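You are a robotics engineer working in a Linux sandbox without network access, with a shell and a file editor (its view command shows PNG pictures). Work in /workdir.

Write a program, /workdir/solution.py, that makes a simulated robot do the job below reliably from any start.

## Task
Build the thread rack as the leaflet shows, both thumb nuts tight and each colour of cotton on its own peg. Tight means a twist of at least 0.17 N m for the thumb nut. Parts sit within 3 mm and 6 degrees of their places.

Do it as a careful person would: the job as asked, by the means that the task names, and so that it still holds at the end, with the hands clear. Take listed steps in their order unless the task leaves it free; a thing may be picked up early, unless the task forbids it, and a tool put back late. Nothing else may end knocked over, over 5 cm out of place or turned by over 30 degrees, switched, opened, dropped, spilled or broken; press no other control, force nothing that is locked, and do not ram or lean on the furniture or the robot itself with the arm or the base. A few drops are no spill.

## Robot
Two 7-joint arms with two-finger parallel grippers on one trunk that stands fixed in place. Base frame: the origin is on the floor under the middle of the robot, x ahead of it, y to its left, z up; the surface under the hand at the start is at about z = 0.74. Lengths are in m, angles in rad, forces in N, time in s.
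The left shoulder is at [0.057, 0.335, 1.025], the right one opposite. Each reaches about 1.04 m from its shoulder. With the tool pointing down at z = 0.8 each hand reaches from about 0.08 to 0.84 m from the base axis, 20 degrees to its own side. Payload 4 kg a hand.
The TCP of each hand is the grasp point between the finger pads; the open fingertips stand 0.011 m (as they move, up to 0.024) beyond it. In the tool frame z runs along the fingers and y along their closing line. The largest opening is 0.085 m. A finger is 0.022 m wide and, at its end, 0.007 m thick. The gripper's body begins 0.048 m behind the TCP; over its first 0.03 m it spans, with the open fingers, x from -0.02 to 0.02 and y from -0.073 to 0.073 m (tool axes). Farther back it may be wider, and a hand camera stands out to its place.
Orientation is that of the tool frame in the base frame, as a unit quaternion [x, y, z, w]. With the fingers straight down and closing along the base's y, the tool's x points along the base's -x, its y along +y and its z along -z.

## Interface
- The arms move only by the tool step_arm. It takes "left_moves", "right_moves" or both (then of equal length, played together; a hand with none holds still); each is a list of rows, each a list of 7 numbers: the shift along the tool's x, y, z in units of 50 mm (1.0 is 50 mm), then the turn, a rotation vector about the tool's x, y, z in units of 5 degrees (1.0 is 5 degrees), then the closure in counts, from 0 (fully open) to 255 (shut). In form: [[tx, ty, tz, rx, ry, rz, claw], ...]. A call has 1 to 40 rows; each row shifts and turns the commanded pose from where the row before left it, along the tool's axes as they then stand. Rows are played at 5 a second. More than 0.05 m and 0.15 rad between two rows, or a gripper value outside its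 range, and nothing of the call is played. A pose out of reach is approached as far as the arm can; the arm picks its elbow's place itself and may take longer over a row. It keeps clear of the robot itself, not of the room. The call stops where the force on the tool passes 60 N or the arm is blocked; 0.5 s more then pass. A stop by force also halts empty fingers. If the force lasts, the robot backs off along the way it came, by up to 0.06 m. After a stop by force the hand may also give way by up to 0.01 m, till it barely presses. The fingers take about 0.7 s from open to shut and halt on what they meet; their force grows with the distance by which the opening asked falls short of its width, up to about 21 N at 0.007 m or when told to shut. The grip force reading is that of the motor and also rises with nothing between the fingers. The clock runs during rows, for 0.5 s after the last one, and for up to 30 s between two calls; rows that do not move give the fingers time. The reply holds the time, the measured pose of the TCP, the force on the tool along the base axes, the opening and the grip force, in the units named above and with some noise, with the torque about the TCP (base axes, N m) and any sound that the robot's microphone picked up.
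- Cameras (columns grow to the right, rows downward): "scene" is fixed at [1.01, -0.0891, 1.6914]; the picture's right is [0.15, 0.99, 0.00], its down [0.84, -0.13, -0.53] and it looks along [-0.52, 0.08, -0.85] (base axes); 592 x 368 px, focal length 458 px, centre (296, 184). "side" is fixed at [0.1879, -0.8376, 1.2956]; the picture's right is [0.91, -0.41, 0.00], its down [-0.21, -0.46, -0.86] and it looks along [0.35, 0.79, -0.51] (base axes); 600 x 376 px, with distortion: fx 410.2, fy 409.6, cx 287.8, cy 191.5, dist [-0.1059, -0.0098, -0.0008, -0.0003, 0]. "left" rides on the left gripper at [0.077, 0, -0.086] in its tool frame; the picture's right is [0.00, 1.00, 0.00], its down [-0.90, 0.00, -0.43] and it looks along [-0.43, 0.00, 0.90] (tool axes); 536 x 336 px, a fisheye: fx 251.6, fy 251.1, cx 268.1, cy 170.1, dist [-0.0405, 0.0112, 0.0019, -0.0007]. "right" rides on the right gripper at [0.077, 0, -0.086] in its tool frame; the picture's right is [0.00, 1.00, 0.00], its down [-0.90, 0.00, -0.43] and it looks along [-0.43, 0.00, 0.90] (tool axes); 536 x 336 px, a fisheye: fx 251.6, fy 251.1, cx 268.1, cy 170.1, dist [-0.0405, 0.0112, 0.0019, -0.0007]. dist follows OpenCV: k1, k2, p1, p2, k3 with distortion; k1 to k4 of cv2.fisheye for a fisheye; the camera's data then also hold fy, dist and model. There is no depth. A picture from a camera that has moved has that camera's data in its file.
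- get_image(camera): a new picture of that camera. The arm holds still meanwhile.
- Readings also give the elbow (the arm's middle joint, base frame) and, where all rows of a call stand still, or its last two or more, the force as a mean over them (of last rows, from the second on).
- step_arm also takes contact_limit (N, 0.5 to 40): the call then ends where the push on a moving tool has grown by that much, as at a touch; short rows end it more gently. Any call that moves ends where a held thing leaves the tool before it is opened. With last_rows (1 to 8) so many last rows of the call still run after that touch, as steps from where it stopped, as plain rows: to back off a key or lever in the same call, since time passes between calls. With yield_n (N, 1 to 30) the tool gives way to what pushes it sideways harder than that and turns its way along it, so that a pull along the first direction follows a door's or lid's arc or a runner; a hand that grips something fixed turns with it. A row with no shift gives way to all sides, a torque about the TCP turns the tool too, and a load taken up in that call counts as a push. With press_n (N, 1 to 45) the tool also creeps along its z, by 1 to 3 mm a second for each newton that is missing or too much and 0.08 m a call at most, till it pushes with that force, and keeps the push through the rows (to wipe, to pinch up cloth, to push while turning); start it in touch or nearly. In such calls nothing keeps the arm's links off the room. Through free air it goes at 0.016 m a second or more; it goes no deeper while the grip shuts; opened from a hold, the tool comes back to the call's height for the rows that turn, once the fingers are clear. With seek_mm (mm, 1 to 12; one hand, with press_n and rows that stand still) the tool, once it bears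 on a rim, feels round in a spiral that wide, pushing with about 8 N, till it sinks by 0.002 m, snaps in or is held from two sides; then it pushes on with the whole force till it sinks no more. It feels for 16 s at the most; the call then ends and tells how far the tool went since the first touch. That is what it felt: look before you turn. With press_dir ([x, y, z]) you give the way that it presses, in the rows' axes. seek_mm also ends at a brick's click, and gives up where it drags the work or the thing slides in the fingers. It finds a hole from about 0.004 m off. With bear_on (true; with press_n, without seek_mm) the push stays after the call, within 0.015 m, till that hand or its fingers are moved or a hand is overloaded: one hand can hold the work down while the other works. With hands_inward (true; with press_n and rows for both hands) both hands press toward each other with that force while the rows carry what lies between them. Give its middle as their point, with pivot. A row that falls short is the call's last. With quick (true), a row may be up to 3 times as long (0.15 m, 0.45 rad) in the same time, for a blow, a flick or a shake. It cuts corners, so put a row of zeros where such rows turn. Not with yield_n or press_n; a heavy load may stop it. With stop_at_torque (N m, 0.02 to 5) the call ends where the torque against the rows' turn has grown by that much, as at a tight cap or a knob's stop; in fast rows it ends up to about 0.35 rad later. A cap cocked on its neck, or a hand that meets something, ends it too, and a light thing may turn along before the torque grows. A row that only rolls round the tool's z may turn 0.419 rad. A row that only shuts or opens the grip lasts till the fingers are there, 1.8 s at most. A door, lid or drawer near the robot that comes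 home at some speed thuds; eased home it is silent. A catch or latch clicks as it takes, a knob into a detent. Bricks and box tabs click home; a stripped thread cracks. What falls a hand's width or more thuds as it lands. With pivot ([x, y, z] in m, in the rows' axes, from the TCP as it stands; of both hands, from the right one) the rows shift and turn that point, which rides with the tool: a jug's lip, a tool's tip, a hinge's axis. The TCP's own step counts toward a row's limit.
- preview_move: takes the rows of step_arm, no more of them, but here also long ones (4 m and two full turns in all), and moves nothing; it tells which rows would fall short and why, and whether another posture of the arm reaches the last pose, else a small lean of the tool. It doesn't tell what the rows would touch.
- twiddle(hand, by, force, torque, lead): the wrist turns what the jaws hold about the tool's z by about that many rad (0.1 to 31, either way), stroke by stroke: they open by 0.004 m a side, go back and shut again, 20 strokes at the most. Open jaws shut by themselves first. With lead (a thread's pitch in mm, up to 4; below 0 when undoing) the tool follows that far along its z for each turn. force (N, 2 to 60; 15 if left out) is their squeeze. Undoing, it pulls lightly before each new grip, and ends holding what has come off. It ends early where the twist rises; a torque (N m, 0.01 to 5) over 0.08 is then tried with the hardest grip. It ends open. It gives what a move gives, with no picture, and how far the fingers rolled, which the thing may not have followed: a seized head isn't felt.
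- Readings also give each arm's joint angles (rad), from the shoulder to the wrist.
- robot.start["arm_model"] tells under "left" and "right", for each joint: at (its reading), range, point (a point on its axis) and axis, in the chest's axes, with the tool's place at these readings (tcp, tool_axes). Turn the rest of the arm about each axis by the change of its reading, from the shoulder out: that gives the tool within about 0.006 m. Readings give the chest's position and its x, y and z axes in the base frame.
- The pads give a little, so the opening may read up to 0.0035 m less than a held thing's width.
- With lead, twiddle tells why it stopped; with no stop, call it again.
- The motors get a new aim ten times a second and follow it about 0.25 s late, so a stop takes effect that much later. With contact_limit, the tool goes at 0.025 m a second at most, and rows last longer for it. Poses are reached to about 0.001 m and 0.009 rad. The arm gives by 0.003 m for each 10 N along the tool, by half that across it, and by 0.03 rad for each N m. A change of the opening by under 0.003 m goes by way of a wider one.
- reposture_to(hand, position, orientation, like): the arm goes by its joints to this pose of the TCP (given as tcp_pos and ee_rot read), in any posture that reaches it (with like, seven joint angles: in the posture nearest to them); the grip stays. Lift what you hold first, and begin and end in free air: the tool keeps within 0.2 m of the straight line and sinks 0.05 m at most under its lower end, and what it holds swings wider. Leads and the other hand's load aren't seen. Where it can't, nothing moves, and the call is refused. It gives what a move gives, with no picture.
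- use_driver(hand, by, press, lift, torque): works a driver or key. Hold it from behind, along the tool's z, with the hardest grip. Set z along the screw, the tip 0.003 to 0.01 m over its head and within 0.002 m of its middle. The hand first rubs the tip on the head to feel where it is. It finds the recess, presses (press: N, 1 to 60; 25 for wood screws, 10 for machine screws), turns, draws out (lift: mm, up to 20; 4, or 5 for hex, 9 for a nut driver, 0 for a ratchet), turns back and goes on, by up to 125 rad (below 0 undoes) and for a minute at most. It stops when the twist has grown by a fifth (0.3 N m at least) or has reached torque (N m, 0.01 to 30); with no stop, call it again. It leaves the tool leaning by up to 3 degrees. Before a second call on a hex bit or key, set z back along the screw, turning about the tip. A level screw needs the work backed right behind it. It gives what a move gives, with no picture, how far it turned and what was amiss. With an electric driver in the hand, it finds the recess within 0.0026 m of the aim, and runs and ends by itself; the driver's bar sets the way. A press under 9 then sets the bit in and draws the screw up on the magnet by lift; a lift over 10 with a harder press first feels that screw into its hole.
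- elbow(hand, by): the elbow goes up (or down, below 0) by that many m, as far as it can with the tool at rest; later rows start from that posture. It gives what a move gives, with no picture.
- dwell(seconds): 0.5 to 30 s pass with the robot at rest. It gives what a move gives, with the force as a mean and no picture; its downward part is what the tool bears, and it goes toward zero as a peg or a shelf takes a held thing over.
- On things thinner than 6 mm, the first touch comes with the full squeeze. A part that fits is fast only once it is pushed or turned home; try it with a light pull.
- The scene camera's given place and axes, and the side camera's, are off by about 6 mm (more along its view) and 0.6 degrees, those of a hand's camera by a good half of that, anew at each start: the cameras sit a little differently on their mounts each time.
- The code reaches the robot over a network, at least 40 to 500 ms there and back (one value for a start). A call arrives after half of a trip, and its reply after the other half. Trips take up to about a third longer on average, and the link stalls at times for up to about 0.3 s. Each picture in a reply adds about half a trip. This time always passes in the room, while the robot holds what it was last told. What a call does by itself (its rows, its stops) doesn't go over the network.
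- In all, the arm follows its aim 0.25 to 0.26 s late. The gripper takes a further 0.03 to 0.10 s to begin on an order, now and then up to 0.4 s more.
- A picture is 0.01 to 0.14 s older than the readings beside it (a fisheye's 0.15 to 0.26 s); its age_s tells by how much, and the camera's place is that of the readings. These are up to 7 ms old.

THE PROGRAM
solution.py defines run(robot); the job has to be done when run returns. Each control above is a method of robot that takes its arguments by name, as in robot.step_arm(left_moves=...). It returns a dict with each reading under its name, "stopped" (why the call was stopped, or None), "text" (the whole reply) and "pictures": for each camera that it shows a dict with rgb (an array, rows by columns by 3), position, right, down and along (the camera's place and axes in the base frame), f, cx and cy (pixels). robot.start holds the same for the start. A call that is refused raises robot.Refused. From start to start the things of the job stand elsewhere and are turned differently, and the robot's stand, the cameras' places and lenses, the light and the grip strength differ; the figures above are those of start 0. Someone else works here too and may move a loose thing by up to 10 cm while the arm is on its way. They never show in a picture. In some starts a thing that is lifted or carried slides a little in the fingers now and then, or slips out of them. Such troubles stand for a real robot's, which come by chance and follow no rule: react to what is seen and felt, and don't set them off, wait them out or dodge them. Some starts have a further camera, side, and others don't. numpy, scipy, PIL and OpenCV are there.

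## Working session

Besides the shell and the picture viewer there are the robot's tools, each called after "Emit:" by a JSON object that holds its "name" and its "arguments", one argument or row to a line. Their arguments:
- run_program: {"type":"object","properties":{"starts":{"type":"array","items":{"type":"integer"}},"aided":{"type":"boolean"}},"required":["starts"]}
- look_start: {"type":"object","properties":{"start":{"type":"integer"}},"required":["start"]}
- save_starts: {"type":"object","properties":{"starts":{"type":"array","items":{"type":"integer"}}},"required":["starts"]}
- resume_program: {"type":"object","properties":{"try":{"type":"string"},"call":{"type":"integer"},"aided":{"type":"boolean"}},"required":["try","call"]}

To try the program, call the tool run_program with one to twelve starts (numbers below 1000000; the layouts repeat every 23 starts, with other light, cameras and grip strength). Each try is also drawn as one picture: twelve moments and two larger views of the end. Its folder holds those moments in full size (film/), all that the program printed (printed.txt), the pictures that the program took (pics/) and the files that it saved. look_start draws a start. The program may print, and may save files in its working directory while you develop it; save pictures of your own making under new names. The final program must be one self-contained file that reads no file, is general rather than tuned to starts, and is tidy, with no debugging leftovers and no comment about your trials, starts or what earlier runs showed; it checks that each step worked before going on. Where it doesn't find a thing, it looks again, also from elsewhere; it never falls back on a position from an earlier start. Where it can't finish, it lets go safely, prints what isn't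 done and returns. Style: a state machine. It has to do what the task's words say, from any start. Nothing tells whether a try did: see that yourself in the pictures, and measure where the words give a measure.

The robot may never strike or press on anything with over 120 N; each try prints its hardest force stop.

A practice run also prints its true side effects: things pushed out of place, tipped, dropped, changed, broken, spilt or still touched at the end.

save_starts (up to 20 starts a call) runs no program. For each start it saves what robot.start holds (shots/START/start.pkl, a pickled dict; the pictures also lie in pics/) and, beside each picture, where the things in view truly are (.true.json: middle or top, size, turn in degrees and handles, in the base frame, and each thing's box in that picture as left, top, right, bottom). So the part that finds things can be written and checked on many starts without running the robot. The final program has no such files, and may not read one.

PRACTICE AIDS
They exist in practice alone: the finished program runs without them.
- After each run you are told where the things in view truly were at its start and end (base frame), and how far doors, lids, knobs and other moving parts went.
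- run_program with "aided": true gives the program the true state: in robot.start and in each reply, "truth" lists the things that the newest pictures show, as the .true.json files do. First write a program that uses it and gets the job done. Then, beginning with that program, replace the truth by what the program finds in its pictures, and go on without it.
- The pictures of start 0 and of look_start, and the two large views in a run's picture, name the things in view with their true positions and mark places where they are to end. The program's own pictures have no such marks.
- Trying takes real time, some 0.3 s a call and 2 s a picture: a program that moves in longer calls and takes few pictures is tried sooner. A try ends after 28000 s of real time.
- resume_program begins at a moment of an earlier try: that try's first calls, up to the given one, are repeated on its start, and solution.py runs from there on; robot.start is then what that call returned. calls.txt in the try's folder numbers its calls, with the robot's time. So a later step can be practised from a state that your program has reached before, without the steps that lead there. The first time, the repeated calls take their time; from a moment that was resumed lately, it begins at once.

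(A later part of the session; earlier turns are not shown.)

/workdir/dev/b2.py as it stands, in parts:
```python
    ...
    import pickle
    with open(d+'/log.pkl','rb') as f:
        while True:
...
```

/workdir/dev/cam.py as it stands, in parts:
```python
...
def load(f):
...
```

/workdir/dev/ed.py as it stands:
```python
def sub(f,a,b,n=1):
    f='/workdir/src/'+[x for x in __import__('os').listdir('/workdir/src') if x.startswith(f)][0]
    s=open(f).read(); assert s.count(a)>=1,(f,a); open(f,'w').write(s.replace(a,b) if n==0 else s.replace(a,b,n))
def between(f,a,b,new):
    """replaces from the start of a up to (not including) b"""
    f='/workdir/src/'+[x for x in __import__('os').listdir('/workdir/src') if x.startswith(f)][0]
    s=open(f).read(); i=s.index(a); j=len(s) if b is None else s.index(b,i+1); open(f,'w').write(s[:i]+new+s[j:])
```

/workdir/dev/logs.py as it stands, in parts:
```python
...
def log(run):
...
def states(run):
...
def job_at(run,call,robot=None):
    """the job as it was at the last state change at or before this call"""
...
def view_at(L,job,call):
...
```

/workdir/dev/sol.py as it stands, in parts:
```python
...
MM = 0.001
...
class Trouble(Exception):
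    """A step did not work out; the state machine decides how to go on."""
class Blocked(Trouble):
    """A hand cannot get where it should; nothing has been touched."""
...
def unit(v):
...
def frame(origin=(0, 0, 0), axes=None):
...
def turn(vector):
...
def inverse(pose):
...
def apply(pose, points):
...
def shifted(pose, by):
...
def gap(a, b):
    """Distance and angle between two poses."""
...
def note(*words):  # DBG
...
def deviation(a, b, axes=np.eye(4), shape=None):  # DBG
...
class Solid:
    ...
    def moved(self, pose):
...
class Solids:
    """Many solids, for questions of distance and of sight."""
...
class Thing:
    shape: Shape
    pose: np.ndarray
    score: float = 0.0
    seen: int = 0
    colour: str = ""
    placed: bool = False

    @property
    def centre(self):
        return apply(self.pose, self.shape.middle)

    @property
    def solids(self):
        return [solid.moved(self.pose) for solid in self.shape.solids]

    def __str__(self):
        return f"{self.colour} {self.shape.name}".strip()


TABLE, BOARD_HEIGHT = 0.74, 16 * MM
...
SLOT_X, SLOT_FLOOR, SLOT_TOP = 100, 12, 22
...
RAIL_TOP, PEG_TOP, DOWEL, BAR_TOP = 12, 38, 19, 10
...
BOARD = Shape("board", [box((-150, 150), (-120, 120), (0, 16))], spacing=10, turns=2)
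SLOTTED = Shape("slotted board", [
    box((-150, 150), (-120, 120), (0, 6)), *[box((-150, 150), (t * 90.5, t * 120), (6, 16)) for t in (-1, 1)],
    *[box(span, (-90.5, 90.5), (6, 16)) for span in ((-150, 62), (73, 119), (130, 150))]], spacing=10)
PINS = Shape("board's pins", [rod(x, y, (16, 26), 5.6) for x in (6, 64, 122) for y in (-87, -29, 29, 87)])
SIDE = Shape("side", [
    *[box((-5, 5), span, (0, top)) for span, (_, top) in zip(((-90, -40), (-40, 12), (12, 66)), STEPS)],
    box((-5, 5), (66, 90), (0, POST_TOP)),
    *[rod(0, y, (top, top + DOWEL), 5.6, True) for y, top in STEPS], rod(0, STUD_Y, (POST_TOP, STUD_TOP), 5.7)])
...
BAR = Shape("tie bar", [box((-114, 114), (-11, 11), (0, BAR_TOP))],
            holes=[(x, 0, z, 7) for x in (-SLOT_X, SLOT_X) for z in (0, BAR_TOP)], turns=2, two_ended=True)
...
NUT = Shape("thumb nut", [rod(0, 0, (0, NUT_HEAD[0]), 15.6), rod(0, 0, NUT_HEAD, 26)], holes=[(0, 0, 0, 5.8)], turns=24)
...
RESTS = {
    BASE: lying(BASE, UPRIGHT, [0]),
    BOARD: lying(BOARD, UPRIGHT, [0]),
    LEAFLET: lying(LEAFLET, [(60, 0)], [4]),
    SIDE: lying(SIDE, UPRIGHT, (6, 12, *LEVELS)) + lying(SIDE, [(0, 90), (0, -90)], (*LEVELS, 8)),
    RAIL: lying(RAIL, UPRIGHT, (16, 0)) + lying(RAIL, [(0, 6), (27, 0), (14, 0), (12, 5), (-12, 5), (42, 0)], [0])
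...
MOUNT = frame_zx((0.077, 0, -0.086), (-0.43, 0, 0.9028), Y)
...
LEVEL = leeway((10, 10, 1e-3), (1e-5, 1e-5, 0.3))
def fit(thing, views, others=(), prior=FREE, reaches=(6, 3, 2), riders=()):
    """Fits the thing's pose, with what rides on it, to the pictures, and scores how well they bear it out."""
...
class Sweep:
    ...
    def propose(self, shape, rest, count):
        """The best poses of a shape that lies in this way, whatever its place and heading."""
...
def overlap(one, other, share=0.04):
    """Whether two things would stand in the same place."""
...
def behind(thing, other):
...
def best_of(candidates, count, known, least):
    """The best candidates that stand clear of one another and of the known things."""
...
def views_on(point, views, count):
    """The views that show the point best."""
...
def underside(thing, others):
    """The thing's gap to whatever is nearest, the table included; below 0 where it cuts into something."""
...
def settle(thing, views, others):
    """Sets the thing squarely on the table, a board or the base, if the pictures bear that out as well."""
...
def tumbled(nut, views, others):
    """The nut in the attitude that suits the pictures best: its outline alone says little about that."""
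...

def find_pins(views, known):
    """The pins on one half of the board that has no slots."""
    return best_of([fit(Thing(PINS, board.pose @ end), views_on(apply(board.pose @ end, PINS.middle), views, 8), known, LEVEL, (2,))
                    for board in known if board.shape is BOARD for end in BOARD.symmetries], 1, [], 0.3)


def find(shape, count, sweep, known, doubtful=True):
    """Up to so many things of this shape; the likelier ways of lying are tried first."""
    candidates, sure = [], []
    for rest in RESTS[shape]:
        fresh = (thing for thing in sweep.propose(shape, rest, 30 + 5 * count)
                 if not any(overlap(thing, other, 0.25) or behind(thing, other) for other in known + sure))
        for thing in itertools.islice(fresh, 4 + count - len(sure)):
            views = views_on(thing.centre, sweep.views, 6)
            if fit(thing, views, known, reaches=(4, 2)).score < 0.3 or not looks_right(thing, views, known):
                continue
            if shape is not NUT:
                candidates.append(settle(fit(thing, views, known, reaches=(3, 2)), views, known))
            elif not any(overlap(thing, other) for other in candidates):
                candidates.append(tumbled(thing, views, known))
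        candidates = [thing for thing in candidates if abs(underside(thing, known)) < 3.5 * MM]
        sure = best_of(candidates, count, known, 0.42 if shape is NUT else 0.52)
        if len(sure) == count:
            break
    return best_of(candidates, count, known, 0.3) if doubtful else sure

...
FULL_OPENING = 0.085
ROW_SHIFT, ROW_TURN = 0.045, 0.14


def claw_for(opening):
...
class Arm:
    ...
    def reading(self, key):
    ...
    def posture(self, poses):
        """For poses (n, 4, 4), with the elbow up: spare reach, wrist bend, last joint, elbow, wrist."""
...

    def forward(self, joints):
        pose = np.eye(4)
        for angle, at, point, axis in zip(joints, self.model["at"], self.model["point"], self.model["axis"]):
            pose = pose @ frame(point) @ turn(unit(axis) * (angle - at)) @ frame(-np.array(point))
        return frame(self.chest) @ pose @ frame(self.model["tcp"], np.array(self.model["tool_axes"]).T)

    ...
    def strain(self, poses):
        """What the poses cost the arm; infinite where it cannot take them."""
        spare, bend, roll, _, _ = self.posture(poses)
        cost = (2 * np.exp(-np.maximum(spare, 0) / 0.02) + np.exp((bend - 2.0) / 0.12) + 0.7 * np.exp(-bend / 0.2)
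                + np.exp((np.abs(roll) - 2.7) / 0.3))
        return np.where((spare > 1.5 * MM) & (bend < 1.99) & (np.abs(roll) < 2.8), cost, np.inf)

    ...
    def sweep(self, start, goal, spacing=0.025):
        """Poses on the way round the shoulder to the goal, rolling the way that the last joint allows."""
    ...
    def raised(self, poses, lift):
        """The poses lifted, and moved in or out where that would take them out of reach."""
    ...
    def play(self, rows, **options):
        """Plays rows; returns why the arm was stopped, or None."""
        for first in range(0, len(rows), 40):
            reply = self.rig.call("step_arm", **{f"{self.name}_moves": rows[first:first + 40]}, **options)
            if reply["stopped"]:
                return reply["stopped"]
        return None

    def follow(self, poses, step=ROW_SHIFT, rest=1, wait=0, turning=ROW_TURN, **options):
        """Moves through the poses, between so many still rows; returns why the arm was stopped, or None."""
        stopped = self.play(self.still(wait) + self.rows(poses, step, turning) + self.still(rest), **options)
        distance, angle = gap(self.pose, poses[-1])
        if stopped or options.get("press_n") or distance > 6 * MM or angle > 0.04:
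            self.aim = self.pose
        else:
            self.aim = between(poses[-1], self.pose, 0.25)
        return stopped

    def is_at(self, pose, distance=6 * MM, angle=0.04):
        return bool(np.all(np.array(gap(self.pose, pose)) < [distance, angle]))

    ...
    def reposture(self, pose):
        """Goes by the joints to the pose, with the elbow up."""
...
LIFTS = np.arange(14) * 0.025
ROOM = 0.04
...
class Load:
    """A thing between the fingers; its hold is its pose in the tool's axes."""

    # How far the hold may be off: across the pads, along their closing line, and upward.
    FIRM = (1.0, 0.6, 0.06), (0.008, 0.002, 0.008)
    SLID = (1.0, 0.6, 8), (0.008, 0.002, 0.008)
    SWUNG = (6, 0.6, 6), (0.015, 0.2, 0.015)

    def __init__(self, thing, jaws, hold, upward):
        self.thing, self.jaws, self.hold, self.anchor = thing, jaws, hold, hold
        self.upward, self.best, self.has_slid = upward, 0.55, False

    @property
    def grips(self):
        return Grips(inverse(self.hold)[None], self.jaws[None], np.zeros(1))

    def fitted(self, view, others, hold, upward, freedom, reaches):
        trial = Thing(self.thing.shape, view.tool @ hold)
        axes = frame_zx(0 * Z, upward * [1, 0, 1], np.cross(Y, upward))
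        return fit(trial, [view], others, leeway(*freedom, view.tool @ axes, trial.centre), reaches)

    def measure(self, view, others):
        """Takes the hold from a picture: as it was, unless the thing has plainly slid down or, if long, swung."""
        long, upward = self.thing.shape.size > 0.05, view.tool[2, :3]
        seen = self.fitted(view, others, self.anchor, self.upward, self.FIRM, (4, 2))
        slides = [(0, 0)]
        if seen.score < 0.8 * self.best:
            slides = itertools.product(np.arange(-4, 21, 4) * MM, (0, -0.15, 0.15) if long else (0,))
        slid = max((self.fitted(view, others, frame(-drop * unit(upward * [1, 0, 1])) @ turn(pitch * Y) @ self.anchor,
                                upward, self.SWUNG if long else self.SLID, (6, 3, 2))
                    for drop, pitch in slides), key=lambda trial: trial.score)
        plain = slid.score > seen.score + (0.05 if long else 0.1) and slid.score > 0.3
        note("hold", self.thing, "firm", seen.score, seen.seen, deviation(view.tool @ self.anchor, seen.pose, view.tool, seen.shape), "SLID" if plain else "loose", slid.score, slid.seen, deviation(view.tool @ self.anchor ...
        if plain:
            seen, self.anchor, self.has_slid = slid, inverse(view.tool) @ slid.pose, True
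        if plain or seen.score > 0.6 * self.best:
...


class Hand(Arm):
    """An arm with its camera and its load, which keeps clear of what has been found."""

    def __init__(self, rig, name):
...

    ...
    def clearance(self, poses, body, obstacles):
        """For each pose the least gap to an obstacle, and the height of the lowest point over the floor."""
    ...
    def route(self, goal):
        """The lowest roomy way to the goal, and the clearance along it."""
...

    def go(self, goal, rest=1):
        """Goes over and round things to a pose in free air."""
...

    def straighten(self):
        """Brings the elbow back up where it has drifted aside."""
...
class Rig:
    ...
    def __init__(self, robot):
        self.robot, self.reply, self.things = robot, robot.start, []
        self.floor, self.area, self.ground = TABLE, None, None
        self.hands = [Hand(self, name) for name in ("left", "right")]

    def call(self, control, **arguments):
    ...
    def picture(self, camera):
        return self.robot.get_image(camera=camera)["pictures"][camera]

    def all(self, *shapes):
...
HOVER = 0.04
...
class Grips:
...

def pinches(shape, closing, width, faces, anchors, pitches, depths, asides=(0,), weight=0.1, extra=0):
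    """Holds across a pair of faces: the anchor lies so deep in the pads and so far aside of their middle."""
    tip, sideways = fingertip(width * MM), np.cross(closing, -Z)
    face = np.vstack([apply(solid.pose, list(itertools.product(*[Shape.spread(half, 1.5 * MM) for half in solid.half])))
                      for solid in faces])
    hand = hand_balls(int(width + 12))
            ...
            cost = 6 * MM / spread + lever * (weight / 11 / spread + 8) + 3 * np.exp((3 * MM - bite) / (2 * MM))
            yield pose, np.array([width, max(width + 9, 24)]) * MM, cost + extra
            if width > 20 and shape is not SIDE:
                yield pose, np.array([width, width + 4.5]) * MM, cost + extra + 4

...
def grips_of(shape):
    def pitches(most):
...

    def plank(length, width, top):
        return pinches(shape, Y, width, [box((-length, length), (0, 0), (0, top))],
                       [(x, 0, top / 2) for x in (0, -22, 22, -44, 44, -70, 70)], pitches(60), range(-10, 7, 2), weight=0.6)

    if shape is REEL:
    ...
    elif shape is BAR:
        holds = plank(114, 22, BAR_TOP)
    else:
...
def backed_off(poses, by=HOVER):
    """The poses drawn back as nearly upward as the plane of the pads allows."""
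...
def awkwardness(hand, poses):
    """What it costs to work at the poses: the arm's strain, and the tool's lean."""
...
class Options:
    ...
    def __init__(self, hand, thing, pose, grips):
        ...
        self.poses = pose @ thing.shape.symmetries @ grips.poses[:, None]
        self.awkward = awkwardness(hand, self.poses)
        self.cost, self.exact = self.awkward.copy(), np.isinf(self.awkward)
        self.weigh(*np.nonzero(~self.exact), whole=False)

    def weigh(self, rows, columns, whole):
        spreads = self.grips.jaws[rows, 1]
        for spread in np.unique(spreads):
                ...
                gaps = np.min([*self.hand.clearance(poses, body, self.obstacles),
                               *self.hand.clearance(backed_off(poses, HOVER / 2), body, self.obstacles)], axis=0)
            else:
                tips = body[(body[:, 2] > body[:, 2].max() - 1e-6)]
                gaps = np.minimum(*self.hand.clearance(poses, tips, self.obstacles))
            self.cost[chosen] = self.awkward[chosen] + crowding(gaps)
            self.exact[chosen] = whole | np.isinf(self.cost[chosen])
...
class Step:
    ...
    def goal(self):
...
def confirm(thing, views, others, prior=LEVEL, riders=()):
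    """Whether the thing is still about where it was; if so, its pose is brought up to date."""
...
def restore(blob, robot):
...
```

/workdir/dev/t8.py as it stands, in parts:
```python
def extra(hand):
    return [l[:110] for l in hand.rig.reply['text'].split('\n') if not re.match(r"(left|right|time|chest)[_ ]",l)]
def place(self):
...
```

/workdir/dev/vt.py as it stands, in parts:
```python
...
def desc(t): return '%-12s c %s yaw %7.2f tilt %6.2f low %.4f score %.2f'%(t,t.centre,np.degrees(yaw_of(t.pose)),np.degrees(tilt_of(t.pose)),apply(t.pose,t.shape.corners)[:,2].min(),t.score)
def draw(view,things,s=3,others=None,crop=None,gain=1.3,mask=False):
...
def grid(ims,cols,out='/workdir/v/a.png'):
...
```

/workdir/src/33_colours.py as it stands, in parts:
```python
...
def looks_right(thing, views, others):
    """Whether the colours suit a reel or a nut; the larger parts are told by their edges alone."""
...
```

```bash
cd /workdir
awk '/== plan tie bar/{p=1} p' runs/018_start14/notes.txt | grep "plan tie\|PECK\|hold" | cut -c1-150 | awk '/hold/{n++; if(n>4 && n%8) next} {print}' | sed 's/tie bar//' | head -24;  echo; awk '/== plan tie bar/{p=1} p' runs/018_start5/notes.txt | grep -v "==\|found\|confirm [a-z]* reel\|confirm rail" | cut -c1-150 | head -14; echo;  awk '/== plan right thumb/{p=1} p' runs/018_start13/notes.txt | grep -v "==\|confirm base\|side\|confirm [a-z]* reel" | cut -c1-150 | head -16
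```

```text
 457.6 c249 p105 == plan  cpu 36
 457.6 c249 p105 plan  left 3.35 pitch 0.00 grip [-22.    0.   27.4] from [491.1 357.  761. ] stop None
 470.1 c255 p107 hold  firm 0.69 72 [-0.4  0.1 -0.  -0.   0.  -0. ] SLID 0.76 71 [-4.9  0.1  0.6 -0.1  1.4 -0. ]
 474.0 c257 p108 hold  firm 0.60 73 [-1.5  0.2  0.  -0.  -0.1  0.2] SLID 0.66 73 [-0.5  0.2  0.9 -0.1 -1.3  0.2]
 476.7 c259 p109 hold  firm 0.64 73 [ 0.1  0.5 -0.  -0.1 -0.   0.3] loose 0.67 71 [-0.1  0.3 -2.5 -0.1  1.5  0.1]
 482.6 c262 p110 hold  firm 0.67 73 [ 0.2 -0.2  0.   0.  -0.  -0.1] SLID 0.73 74 [-0.8 -0.2  2.   0.  -0.8 -0.1]
 482.6 c262 p110 PECK  0 [0. 0.] -> [-1.5 -0.9 16.9 -1.6  0.8 23. ] stop [ 0.2 -0.2  1.5]
 486.6 c265 p111 PECK  1 [0. 0.] -> [ 0.4 -0.8 17.3  0.3  0.7 21.7] stop [ 0.4 -0.6  0.4]
 490.1 c268 p112 PECK  1 [-0.2 -0.5] -> [-0.9 -0.3 17.6 -0.9 -0.3 20.7] stop [-0.4 -0.9  0.6]
 493.9 c271 p113 PECK  1 [ 0.5 -0.8] -> [-0.6 -0.8 17.7 -0.6 -0.9 20.3] stop [ 0.3 -0.1  1. ]
 497.7 c274 p114 hold  firm 0.70 74 [ 0.4 -0.1 -0.   0.   0.  -0. ] loose 0.66 71 [ 1.   0.4 -5.2 -0.2  2.7  0.3]
 497.7 c274 p114 PECK  1 [ 0.8 -0.5] -> [-0.7 -0.3 17.5 -0.7 -0.4 20.3] stop [0.4 0.1 1.5]
 501.4 c277 p115 PECK  1 [ 1.  -0.5] -> [ 0.1 -1.1 17.4  0.1 -1.2 20. ] stop [ 0.5 -0.6  1.1]
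 505.3 c280 p116 PECK  1 [ 1.2 -0.2] -> [-0.  -1.  17.  -0.  -0.5 19.5] stop [0.3 1.1 0.4]
 509.7 c283 p117 PECK  1 [1.2 0. ] -> [ 1.  -0.4 16.   0.9  0.5 20.9] stop [-0.4 -0.3  1.4]
 513.6 c286 p118 PECK  1 [-0.8  1.2] -> [-0.4  0.  16.  -0.4  1.5 20.2] stop [-0.2  0.2  1.2]
 517.4 c289 p119 PECK  1 [ 1.5 -0.8] -> [ 1.8 -0.3 15.7  1.7 -0.5 20.1] stop [-0.1  0.7  0. ]
 521.6 c292 p120 PECK  1 [-1.8  0.8] -> [-0.5  1.2 16.7 -0.5  0.5 19. ] stop [0.4 0.6 1.2]
 525.6 c295 p121 PECK  1 [-2.   0.8] -> [-1.   1.1 17.3 -1.1  1.3 23.6] stop [ 0.1 -0.4  0.7]
 529.7 c298 p122 hold  firm 0.68 71 [ 1.3  0.  -0.  -0.   0.1  0. ] loose 0.70 71 [ 0.5  0.  -0.7 -0.   0.9  0. ]
 529.7 c298 p122 PECK  1 [1.2 1.8] -> [ 3.5  1.  18.5  3.5  0.9 21.4] stop [0.2 0.  0.4]
 535.8 c301 p123 PECK  0 [0. 0.] -> [-1.6  0.2 17.1 -1.8  0.4 25.3] free [-0.2  0.   2.5]
 539.4 c304 p124 PECK  1 [1.2 1.8] -> [ 0.5  0.3 16.6  0.3  2.4 24. ] stop [-0.7  0.5  1. ]
 543.3 c307 p125 PECK  1 [ 1.  -1.8] -> [ 3.   0.3 18.5  3.  -1.  20.5] stop [-0.5  0.   0.2]

 400.7 c240 p102 plan tie bar left 4.49 pitch 15.00 grip [-6.3 -0.  28.6] from [399.3 404.4 745. ] stop None
 406.6 c242 p103 confirm tie bar 0.43 96 [ 0.2 -0.7 -0.   0.  -0.  -0.1]
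 409.4 c243 p103 down stopped in row 9 (left hand): the force on the tool changed by as much as was asked; the commanded pose now lies on the row's li
 409.4 c243 p103 shut 31.20 [-0.8 -0.4  0.3]
 423.5 c257 p109 confirm thumb nut 0.72 368 [ 0.1 -0.1  0.   0.   0.  -0. ]
 423.5 c257 p109 confirm thumb nut 0.57 166 [-0.3  0.2  0.   0.  -0.   0. ]
 423.5 c257 p109 plan tie bar left 6.10 pitch 10.75 grip [70.   0.  29.4] from [398.5 404.3 745.7] stop None
 430.8 c259 p110 confirm tie bar 0.52 68 [-0.6 -1.2  0.  -0.   0.   0.7]
 433.5 c260 p110 down stopped in row 8 (left hand): the force on the tool changed by as much as was asked; the commanded pose now lies on the row's li
 433.5 c260 p110 shut 31.20 [-0.5  0.6  1.1]
 448.5 c274 p116 confirm thumb nut 0.67 382 [-0.2  0.   0.  -0.   0.   0. ]
 448.5 c274 p116 confirm thumb nut 0.58 155 [-0.  0. -0. -0. -0. -0.]
 448.5 c274 p116 plan tie bar left 4.49 pitch 15.00 grip [ 6.3  0.  28.6] from [399.3 404.2 745. ] stop None
 453.1 c276 p117 confirm tie bar 0.41 94 [ 0.4 -0.3 -0.   0.  -0.  -0.1]

 598.4 c342 p134 plan right thumb nut left 4.98 pitch 30.00 grip [-3.   5.2 29.5] from [477.2 321.2 764.7] stop None
 601.4 c344 p135 confirm thumb nut 0.53 32 [ 0.1 -0.4  0.  -0.   0.   0. ]
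 603.9 c345 p135 down None [-0.5 -0.7 -0.7  0.1 -0.2  0. ] [-0.4  1.1  0.2]
 604.9 c346 p135 shut 25.10 [-0.1  0.1  0.1]
 607.0 c348 p136 hold thumb nut firm 0.59 23 [ 0.1  0.1  0.  -0.  -0.  -0. ] loose 0.64 23 [ 1.   0.1 -1.2 -0.  -0.  -0. ]
 611.3 c350 p137 hold thumb nut firm 0.32 23 [ 0.  -0.1  0.   0.  -0.  -0. ] SLID 0.43 26 [-2.4 -0.8  2.6  0.2 -0.   0. ]
 613.1 c352 p138 hold thumb nut firm 0.33 26 [ 0.3 -0.1  0.1  0.   0.   0. ] SLID 0.43 24 [-3.7  0.5  3.7 -0.1 -0.  -0.1]
 618.0 c355 p139 hold thumb nut firm 0.42 24 [-0.   0.1 -0.  -0.  -0.  -0. ] loose 0.42 24 [-0.6  0.   0.7 -0.  -0.  -0. ]
 618.0 c355 p139 PECK right thumb nut 0 [0. 0.] -> [ 1.1 -0.9  6.1] free [-0.1  1.  -1.6]
 621.2 c358 p140   refit right thumb nut 0.11 34 [-0.1  1.3 -0.1 -0.4 -0.  -0. ] off [-0.1  1.3  5.9]
 621.2 c358 p140   astray 0.14 [3.2 0.8 2.8]
 630.0 c364 p143   refit right thumb nut 0.12 136 [ 0.1 -0.3  0.8 -0.1 -0.1 -0. ] off [ 0.1 -0.3  6.8]
 630.0 c364 p143   astray 0.18 [ 4.  -0.3  7.5]
 645.3 c376 p149 found thumb nut 1 [(0.65, [763, -135, 748], 179)]
 722.8 c434 p177 confirm thumb nut 0.67 324 [ 0.1 -0.   0.   0.   0.  -0. ]
 800.5 c491 p205 confirm thumb nut 0.62 346 [ 0.7 -0.4  0.   0.   0.   0. ]
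```

```bash
cd /workdir/dev && cat > b7.py <<'E'
from q16 import *
from logs import *
run='018_start14'; L=log(run); job=sol.restore([s for s in states(run) if s[1]=='place' and s[2]=='tie bar'][0][3],None); h=job.move.hand; ld=h.load
ims=[]
for c in (251,255,259,262,274,298):
    v=view_at(L,job,c); tr=[t for t in L[c][2]['truth'] if 'bar' in t['name']][0]
    T=Thing(BAR,v.tool@ld.hold); print(c,'truth centre in tool',(apply(inverse(v.tool),tr['centre'])/MM).round(1),'held',(apply(ld.hold,BAR.middle)/MM).round(1),tr.get('tilt'))
    if c in(255,262,298): ims.append(draw(v,[T]+[t for t in job.rig.things if t.shape is SIDE],2,gain=1.2)[:,300:800])
grid(ims,3)
E
python3 b7.py | head; grep -n "confirm tie bar\|c25[1-4] " ../runs/018_start14/notes.txt | head -5 | cut -c1-140; grep "down stopped" ../runs/018_start5/notes.txt | cut -c190-300
```

```text
251 truth centre in tool [21.1  0.7 61.1] held [17.3  0.1 22.8] 0
255 truth centre in tool [23.8 -0.2 21.6] held [17.3  0.1 22.8] 0
259 truth centre in tool [23.5 -0.2 24.2] held [17.3  0.1 22.8] 0
262 truth centre in tool [23.3 -0.6 24.6] held [17.3  0.1 22.8] 0
274 truth centre in tool [23.  -0.8 23.5] held [17.3  0.1 22.8] 0
298 truth centre in tool [22.7 -0.1 21.7] held [17.3  0.1 22.8] 0
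218: 463.4 c251 p106 confirm tie bar 0.74 84 [-0.6  0.2 -0.  -0.  -0.   0. ]
219: 466.5 c252 p106 down None [-0.1  0.9  0.3  0.2 -0.1 -0.2] [-0.1  0.3  0.4]
220: 467.7 c253 p106 shut 22.00 [-0.1 -0.1  0.2]
 0.4 -6.  -0.3  0.   0.2] [-0.8 -0.4  0.3]
-0.4 -7.   0.1  0.1  0.2] [-0.5  0.6  1.1]
 -0.4 -3.7  0.1  0.2  0. ] [-0.9  1.3 -0.4]
```

View /workdir/v/a.png

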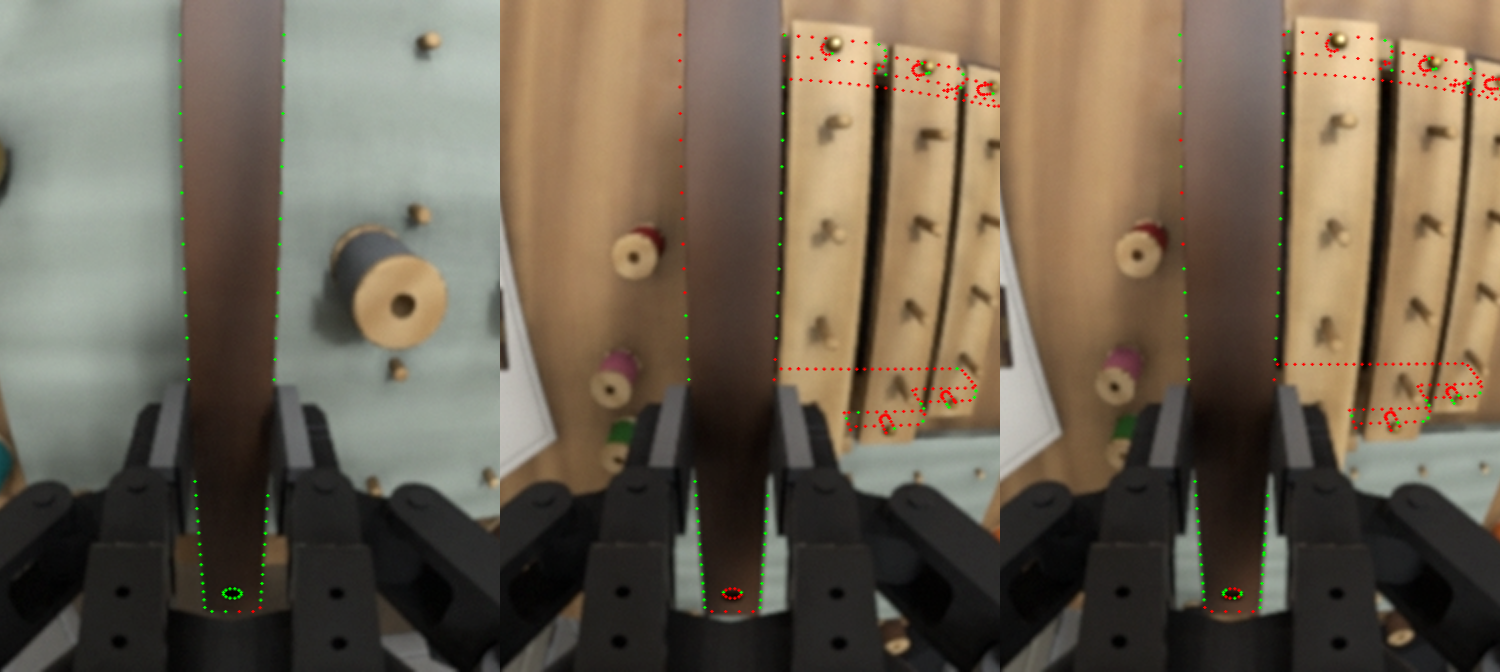

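```bash
cd /workdir/dev && cat > b8.py <<'E'
from q16 import *
from logs import *
run='018_start5'; L=log(run); ims=[]
for c in (242,259):
    job=job_at(run,c-1); v=view_at(L,job,c); print([ (t['centre'],t['foot_top_z'],t.get('tilt')) for t in L[c][2]['truth'] if 'bar' in t['name']], desc(job.move.thing), job.move.grasp[:3,3], L[c+1][2]['left_tcp_pos'],L[c+1][2]['left_force'])
    ims.append(draw(v,[t for t in job.rig.things if t.shape in(BAR,BOARD,PINS)],1.5,gain=1.2))
grid(ims,2)
E
python3 b8.py | head; awk '/== place top rail/{p=1} p' ../runs/018_start10/notes.txt | grep "PECK\|HOME\|hold\|astray" | head -14 | cut -c1-140; grep "plan top rail " ../runs/018_start10/notes.txt | cut -c1-150
```

```text
[([0.4, 0.404, 0.745], [0.74, 0.75], 0)] tie bar      c [0.3993 0.4044 0.745 ] yaw -134.94 tilt   0.00 low 0.7400 score 0.55 [0.4037 0.4088 0.7686] [0.4051, 0.4082, 0.7742] [-0.8, -0.4, 0.3]
[([0.4, 0.404, 0.745], [0.74, 0.75], 0)] tie bar      c [0.3985 0.4043 0.7457] yaw   44.97 tilt  10.75 low 0.7366 score 0.54 [0.4509 0.4502 0.771 ] [0.4505, 0.4472, 0.7782] [-0.5, 0.6, 1.1]
 411.1 c214 p91 hold rail firm 0.74 178 [ 0.3  0.4 -0.1  0.  -0.1  0.1] loose 0.76 178 [ 0.5  0.4 -0.3  0.1 -0.9  0.1]
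 413.8 c216 p92 hold rail firm 0.73 178 [ 0.3  0.5 -0.1 -0.  -0.1  0.1] loose 0.75 178 [ 0.5  0.4 -0.3  0.  -0.8  0.1]
 419.6 c219 p93 hold rail firm 0.75 178 [ 0.3  0.5 -0.1  0.  -0.1  0.2] loose 0.77 178 [ 0.4  0.5 -0.3  0.1 -0.6  0.2]
 419.6 c219 p93 PECK top rail 0 [0. 0.] -> [-0.2 -0.6 14.  -0.4 -1.3 22.5] free [ 0.5 -0.4 -1.7]
 423.7 c222 p94 hold rail firm 0.78 179 [ 0.1  0.6 -0.4 -0.7 -0.   0.7] loose 0.79 179 [ 0.2  0.6 -0.7 -0.7 -0.4  0.7]
 423.7 c222 p94 PECK top rail 1 [0. 0.] -> [ 1.4 -1.  13.6  1.4 -2.6 16. ] free [-0.4  1.1  0.4]
 426.4 c224 p95 hold rail firm 0.53 180 [-0.2  1.6 -0.7 -1.6 -0.   1.3] SLID 0.73 177 [ 0.5  1.4 -2.1 -3.6 -0.1  0.3]
 426.4 c224 p95 HOME top rail [ 2.   0.3  3.2  1.6 -2.7 16. ] [ 0.6 -0.7  1.7]
 429.1 c226 p96 hold rail firm 0.53 178 [ 0.   1.  -0.5 -1.2 -0.  -0. ] SLID 0.74 177 [ 0.6  0.6 -1.6 -3.6 -0.1 -1.2]
 429.1 c226 p96 HOME top rail [ 3.6 -1.   2.   3.2 -2.6 15.7] [ 2.1 -0.1  2.5]
 431.8 c228 p97 hold rail firm 0.55 180 [ 0.9 -1.5  0.5  1.8  0.  -0.6] SLID 0.80 176 [ 0.3 -1.1  1.9  3.7  0.3  0.2]
 431.8 c228 p97 HOME top rail [-0.3 -0.8 12.9 -0.6 -0.3  0.9] [ 1.2 -0.3  2.9]
 435.0 c230 p98 hold rail firm 0.79 171 [ 0.1  0.5 -0.2 -0.6  0.  -0.1] loose 0.79 171 [ 0.1  0.5 -0.2 -0.6  0.2 -0.1]
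 435.0 c230 p98 HOME top rail [ 0.2 -0.9  0.5  0.2 -0.3  0.2] [0.6 1.  5. ]
 391.6 c206 p88 == plan top rail cpu 32
 391.6 c206 p88 plan top rail right 7.70 pitch 17.85 grip [22.   5.4 45. ] from [ 326.5 -564.2  765.1] stop None
```

View /workdir/v/a.png

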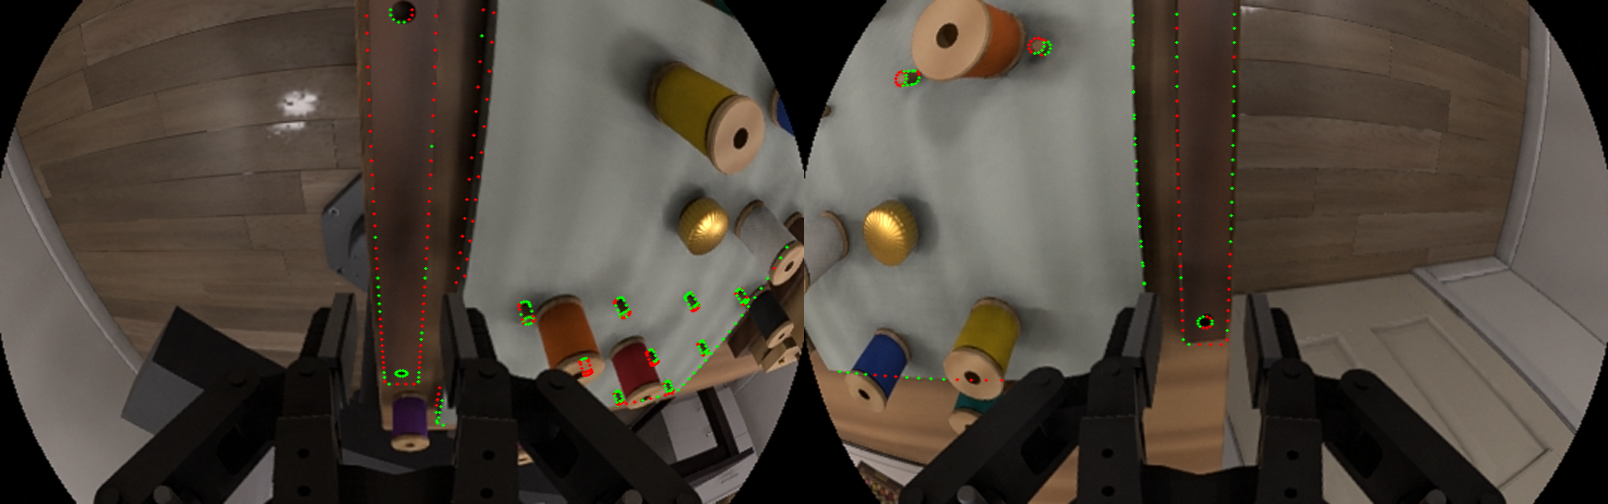

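```bash
cd /workdir
cd dev && cat > b9.py <<'E'
import glob,pickle,re,collections,numpy as np
from sol import *
C=collections.Counter(); ex={}; far=[]
for d in sorted(glob.glob('/workdir/runs/01[78]*')):
    with open(d+'/log.pkl','rb') as f:
        c=-1
        while True:
            try: n,kw,r,_=pickle.load(f); c+=1
            except EOFError: break
            if n=='get_image' or n=='start': continue
            for l in (r.get('text') or r.get('refused','')).split('\n'):
                if l.startswith(('left_','right_','chest','time_s')) or 'joints allow' in l: continue
                k=n+': '+re.sub(r'left|right','H',re.sub(r'-?[\d.]+','#',l))[:230]; C[k]+=1; ex.setdefault(k,(d[-10:],c))
for k,v in C.most_common(14): print(v,k,ex[k])
E
python3 b9.py | head -20
```

```text
89 step_arm: stopped in row # (H hand): the force on the tool changed by as much as was asked; the commanded pose now lies on the row's line, as far along as the tool got ('017_start0', 348)
70 elbow: H hand out of reach, approached as far as the arm can: row # ('017_start0', 111)
63 step_arm: H hand out of reach, approached as far as the arm can: row # (row #: joint # at its end (# is at the shoulder); short by # m and # rad) ('017_start1', 1371)
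60 step_arm: stopped in row # (H hand): the torque grew by the amount asked; the commanded pose is now the measured one ('017_start1', 701)
3 step_arm: H hand out of reach, approached as far as the arm can: row # (row #: the arm would meet the robot's body; short by # m and # rad) ('017_start1', 1385)
1 step_arm: heard: thud, thud, thud ('017_start1', 558)
1 step_arm: heard: thud ('18_start13', 356)
```

```bash
cd /workdir && cp -r src /tmp/src_018 && cat > dev/e1.py <<'E'
from ed import *
# ---- arm
sub('40','ROW_SHIFT, ROW_TURN = 0.045, 0.14\n','ROW_SHIFT, ROW_TURN = 0.045, 0.14\nSHORT = "out of reach"\n')
sub('40','''        cost = (2 * np.exp(-np.maximum(spare, 0) / 0.02) + np.exp((bend - 2.0) / 0.12) + 0.7 * np.exp(-bend / 0.2)
                + np.exp((np.abs(roll) - 2.7) / 0.3))
''','''        cost = (2 * np.exp(-np.abs(spare) / 0.02) + 4 * np.exp(-np.abs(spare) / 0.004) + np.exp((bend - 2.0) / 0.12)
                + 1.5 * np.exp(-bend / 0.2) + np.exp((np.abs(roll) - 2.7) / 0.3))
''')
sub('40','''    def forward(self, joints):''','''    @property
    def is_twisted(self):
        """Whether the arm has got into another posture than the one that its moves are planned for."""
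        _, bend, roll, _, _ = self.posture(self.pose[None])
        return bend[0] > 0.3 and abs(self.roll_sign * self.reading("joint angles")[6] - roll[0]) > 1.2

    def forward(self, joints):''')
sub('40','''            if reply["stopped"]:
                return reply["stopped"]
''','''            if reply["stopped"] or SHORT in reply["text"]:
                return reply["stopped"] or SHORT
''')
between('40','        distance, angle = gap(self.pose, poses[-1])','    def is_at','''        if not stopped and self.is_at(poses[-1]):
            self.aim = between(poses[-1], self.pose, 0.25)
        else:
            self.aim = poses[-1] if not stopped and self.is_pressing else self.pose
        return stopped

    @property
    def is_pressing(self):
        return np.linalg.norm(self.force) > 6

''')
# ---- motion
between('50','    def go(self, goal','    def straighten','''    def travel(self, poses, gaps):
        """Passes along poses, slowly where there is little room or the wrist is nearly straight; True if it arrives."""
        pace = np.clip(ndimage.minimum_filter1d(self.posture(poses)[1], 3) / 0.6, 0.5, 1)
        stopped = self.follow(poses, pace * np.clip(1.2 * gaps, 0.012, ROW_SHIFT), turning=pace * ROW_TURN)
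        if stopped not in (None, SHORT) or self.is_pressing:
            self.follow(self.raised(self.pose[None], 0.03), 0.012)
            raise Trouble(f"the {self.name} hand met something on its way")
        return self.is_at(poses[-1])

    def go(self, goal):
        """Goes over and round things to a pose in free air; it makes sure of its place before it comes near them."""
        for remedy in (self.straighten, self.start_afresh, self.straighten, None):
            poses, gaps = self.route(goal)
            stage = 1 + max(np.flatnonzero(gaps > 0.85 * ROOM), default=0)
            legs = (slice(1, stage), slice(stage, None)) if 4 < stage < len(poses) else (slice(1, None),)
            gaps = ndimage.minimum_filter1d(gaps, 3)
            if all(self.travel(poses[leg], gaps[leg]) for leg in legs):
                return
            note("not there", self.name, deviation(goal, self.pose), self.reading("joint angles"))  # DBG
            if remedy:
                remedy()
        raise Blocked(f"the {self.name} hand did not reach its goal")

    def start_afresh(self):
        """Rises clear of everything and takes the usual posture, out to the side."""
        berth = shifted(self.berth, 0.1 * bool(self.load) * Z)
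        note("afresh", self.name, self.reading("joint angles"))  # DBG
        self.follow(self.raised(self.aim[None], max(berth[2, 3] - self.aim[2, 3], MM)), 0.03)
        if self.pose[2, 3] > berth[2, 3] - 0.12:
            self.reposture(berth)

''')
sub('50','''        self.floor, self.area, self.ground = TABLE, None, None
''','''        self.floor, self.area, self.ground = TABLE, None, None
        self.attempt, self.shunned = [], []
''')
between('50','    # How far the hold may be off','    @property\n    def grips','''    # How far the hold may be off: across the pads, along their closing line, and upward.
    FIRM = (1.0, 0.6, 0.06), (0.008, 0.002, 0.008)
    SLID = (1.0, 0.6, 8), (0.008, 0.002, 0.008)
    SWUNG = (0.5, 0.6, 6), (0.015, 0.2, 0.015)

    def __init__(self, thing, jaws, hold, upward):
        self.thing, self.jaws, self.hold, self.anchor = thing, jaws, hold, hold
        self.origin, self.upward, self.best = thing.pose, upward, 0.55

''')
between('50','    def measure(self, view','class Hand','''    def slid(self, view, others, firm):
        """The thing as the picture shows it if it has plainly slid down or, being long, swung; else None."""
        shape, upward = self.thing.shape, view.tool[2, :3]
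        long, down = shape.size > 0.05, -unit(upward * [1, 0, 1])
        slides = [(0, 0)] * long
        if firm.score < 0.8 * self.best and shape is not NUT:
            slides = itertools.product(np.arange(-4, 25, 4) * MM, (0, -0.15, 0.15) if long else (0,))
        trials = [self.fitted(view, others, frame(drop * down) @ turn(pitch * Y) @ self.anchor, upward,
                              self.SWUNG if long else self.SLID, (6, 3, 2)) for drop, pitch in slides]
        best = max((trial for trial in trials if long or gap(trial.pose, firm.pose)[0] > 4 * MM),
                   key=lambda trial: trial.score, default=firm)
        note("hold", self.thing, "firm", firm.score, firm.seen, deviation(view.tool @ self.anchor, firm.pose, view.tool, shape), "SLID" if best.score > max(firm.score + (0.05 if long else 0.1), 0.3) else "loose", best.score, best.seen, deviation(view.tool @ self.anchor, best.pose, view.tool, shape))  # DBG
        return best if best.score > max(firm.score + (0.05 if long else 0.1), 0.3) else None

    def measure(self, view, others):
        """Brings the hold up to date by a picture."""
        firm = self.fitted(view, others, self.anchor, self.upward, self.FIRM, (4, 2))
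        slid = self.slid(view, others, firm)
        if slid:
            self.anchor = inverse(view.tool) @ slid.pose
        if slid or firm.score > 0.6 * self.best:
            seen = slid or firm
            self.hold, self.best = inverse(view.tool) @ seen.pose, max(self.best, seen.score)
        self.thing.pose = view.tool @ self.hold
        view.load = Solids([solid.moved(self.hold) for solid in self.thing.shape.solids])


''')
# ---- grasps
sub('60','asides=(0,), weight=0.1, extra=0):','asides=(0,), weight=0.1, extra=0, marks=()):')
sub('60','''    """Holds across a pair of faces: the anchor lies so deep in the pads and so far aside of their middle."""''',
'''    """Holds across a pair of faces: the anchor lies so deep in the pads and so far aside of their middle.

    A hold costs more for a short bite, for a long lever, and for each of the marks that the camera does not show.
    """''')
sub('60','''            yield pose, np.array([width, max(width + 9, 24)]) * MM, cost + extra
''','''            sights = [unit(apply(inverse(pose @ MOUNT), mark)) for mark in marks]
            cost += sum(1.5 * (sight[1] < -0.52) for sight in sights)
            yield pose, np.array([width, max(width + 9, 24)]) * MM, cost + extra
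''')
sub('60','cost + extra + 4','cost + extra + 0.4')
sub('60','def plank(length, width, top):','def plank(length, width, top, marks=()):')
sub('60','pitches(60), range(-10, 7, 2), weight=0.6)','pitches(60), range(-10, 7, 2),\n                       weight=0.6, marks=marks)')
sub('60','plank(114, 22, BAR_TOP)','plank(114, 22, BAR_TOP, [np.array([x, 0, BAR_TOP]) * MM for x in (-SLOT_X, SLOT_X)])')
sub('60','''        self.awkward = awkwardness(hand, self.poses)
''','''        self.awkward = awkwardness(hand, self.poses)
        for failed in (pose for owner, pose in hand.rig.shunned if owner is hand):
            unlike = self.poses - failed
            self.awkward += 4 * np.exp(-np.sum((unlike[..., :2, 3] / 0.03) ** 2, axis=-1)
                                       - np.sum((unlike[..., :3, :3] / 0.6) ** 2, axis=(-1, -2)))
''')
sub('60','''                               *self.hand.clearance(backed_off(poses, HOVER / 2), body, self.obstacles)], axis=0)
''','''                               *self.hand.clearance(backed_off(poses, HOVER / 2), body, self.obstacles)], axis=0)
                for lift in LIFTS[:7:2]:
                    above = self.hand.raised(backed_off(poses), lift)
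                    gaps = np.minimum(gaps, self.hand.clearance(above, body, self.obstacles)[0])
''')
# ---- parts, finding
sub('20','((-150, 62), (73, 119), (130, 150))','((-150, 61.5), (73.5, 118.5), (130.5, 150))')
between('34','def find_pins','def find(shape','''def mark_slots(things):
    """Gives the board in which the sides stand its slots."""
    for board, side in itertools.product(things, repeat=2):
        x, y, _ = apply(inverse(board.pose), side.centre)
        if board.shape is BOARD and side.shape is SIDE and abs(x) < 0.15 and abs(y) < 0.02:
            board.shape, board.pose = SLOTTED, board.pose @ BOARD.symmetries[int(x < 0)]


def find_pins(views, known):
    """The pins on one half of the board that has no slots."""
    return best_of([fit(Thing(PINS, board.pose @ end), views_on(apply(board.pose @ end, PINS.middle), views, 8), known, LEVEL, (2,))
                    for board in known if board.shape is BOARD for end in BOARD.symmetries], 1, [], 0.3)


def round_about(thing):
    """Guesses for a thing that may only have been nudged: as it was, and leaning either way if it is a side."""
    leans = (0, -0.09, 0.09, -0.18, 0.18, -0.27, 0.27) if thing.shape is SIDE else (0,)
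    return [Thing(thing.shape, thing.pose @ turn(lean * Y)) for lean in leans]


''')
between('34','def find(shape',None,'''def find(shape, count, sweep, known, guesses, doubtful):
    """Up to so many things of this shape; the guesses and the likelier ways of lying are tried first."""
    def proposals(rest):
        fresh = (thing for thing in sweep.propose(shape, rest, 30 + 5 * count)
                 if not any(overlap(thing, other, 0.25) or behind(thing, other) for other in known + sure))
        return itertools.islice(fresh, 4 + count - len(sure))

    candidates, sure = [], []
    for index, rest in enumerate(RESTS[shape]):
        for thing in [*guesses * (index == 0), *proposals(rest)]:
            views = views_on(thing.centre, sweep.views, 6)
            if fit(thing, views, known, reaches=(4, 2)).score < 0.3 or not looks_right(thing, views, known):
                continue
            if shape is not NUT:
                candidates.append(settle(fit(thing, views, known, reaches=(3, 2)), views, known))
            elif not any(overlap(thing, other) for other in candidates):
                candidates.append(tumbled(thing, views, known))
        candidates = [thing for thing in candidates if abs(underside(thing, known)) < 3.5 * MM]
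        sure = best_of(candidates, count, known, 0.42 if shape is NUT else 0.52)
        if len(sure) == count:
            break
    return best_of(candidates, count, known, 0.3) if doubtful else sure
''')
E
cd dev && python3 e1.py && cat ../src/33_colours.py | sed -n 1,69p | grep -n "BOARD\|def "
```

```text
19:BOARD_SURFACE = np.array([[x * MM, y * MM, BOARD_HEIGHT, *Z] for x in range(-140, 141, 20) for y in range(-110, 111, 20)])
22:def colours_of(thing, surface, view, others):
32:def balance(views, known):
35:        camera.board = np.median(np.vstack([colours_of(board, BOARD_SURFACE, view, known) for board in known for view in views
36:                                            if board.shape is BOARD and view.camera is camera]), axis=0)
39:def tone(thing, surface, views, others):
48:def unlike(one, other):
52:def looks_right(thing, views, others):
64:def name_colours(reels, names, views, others):
```

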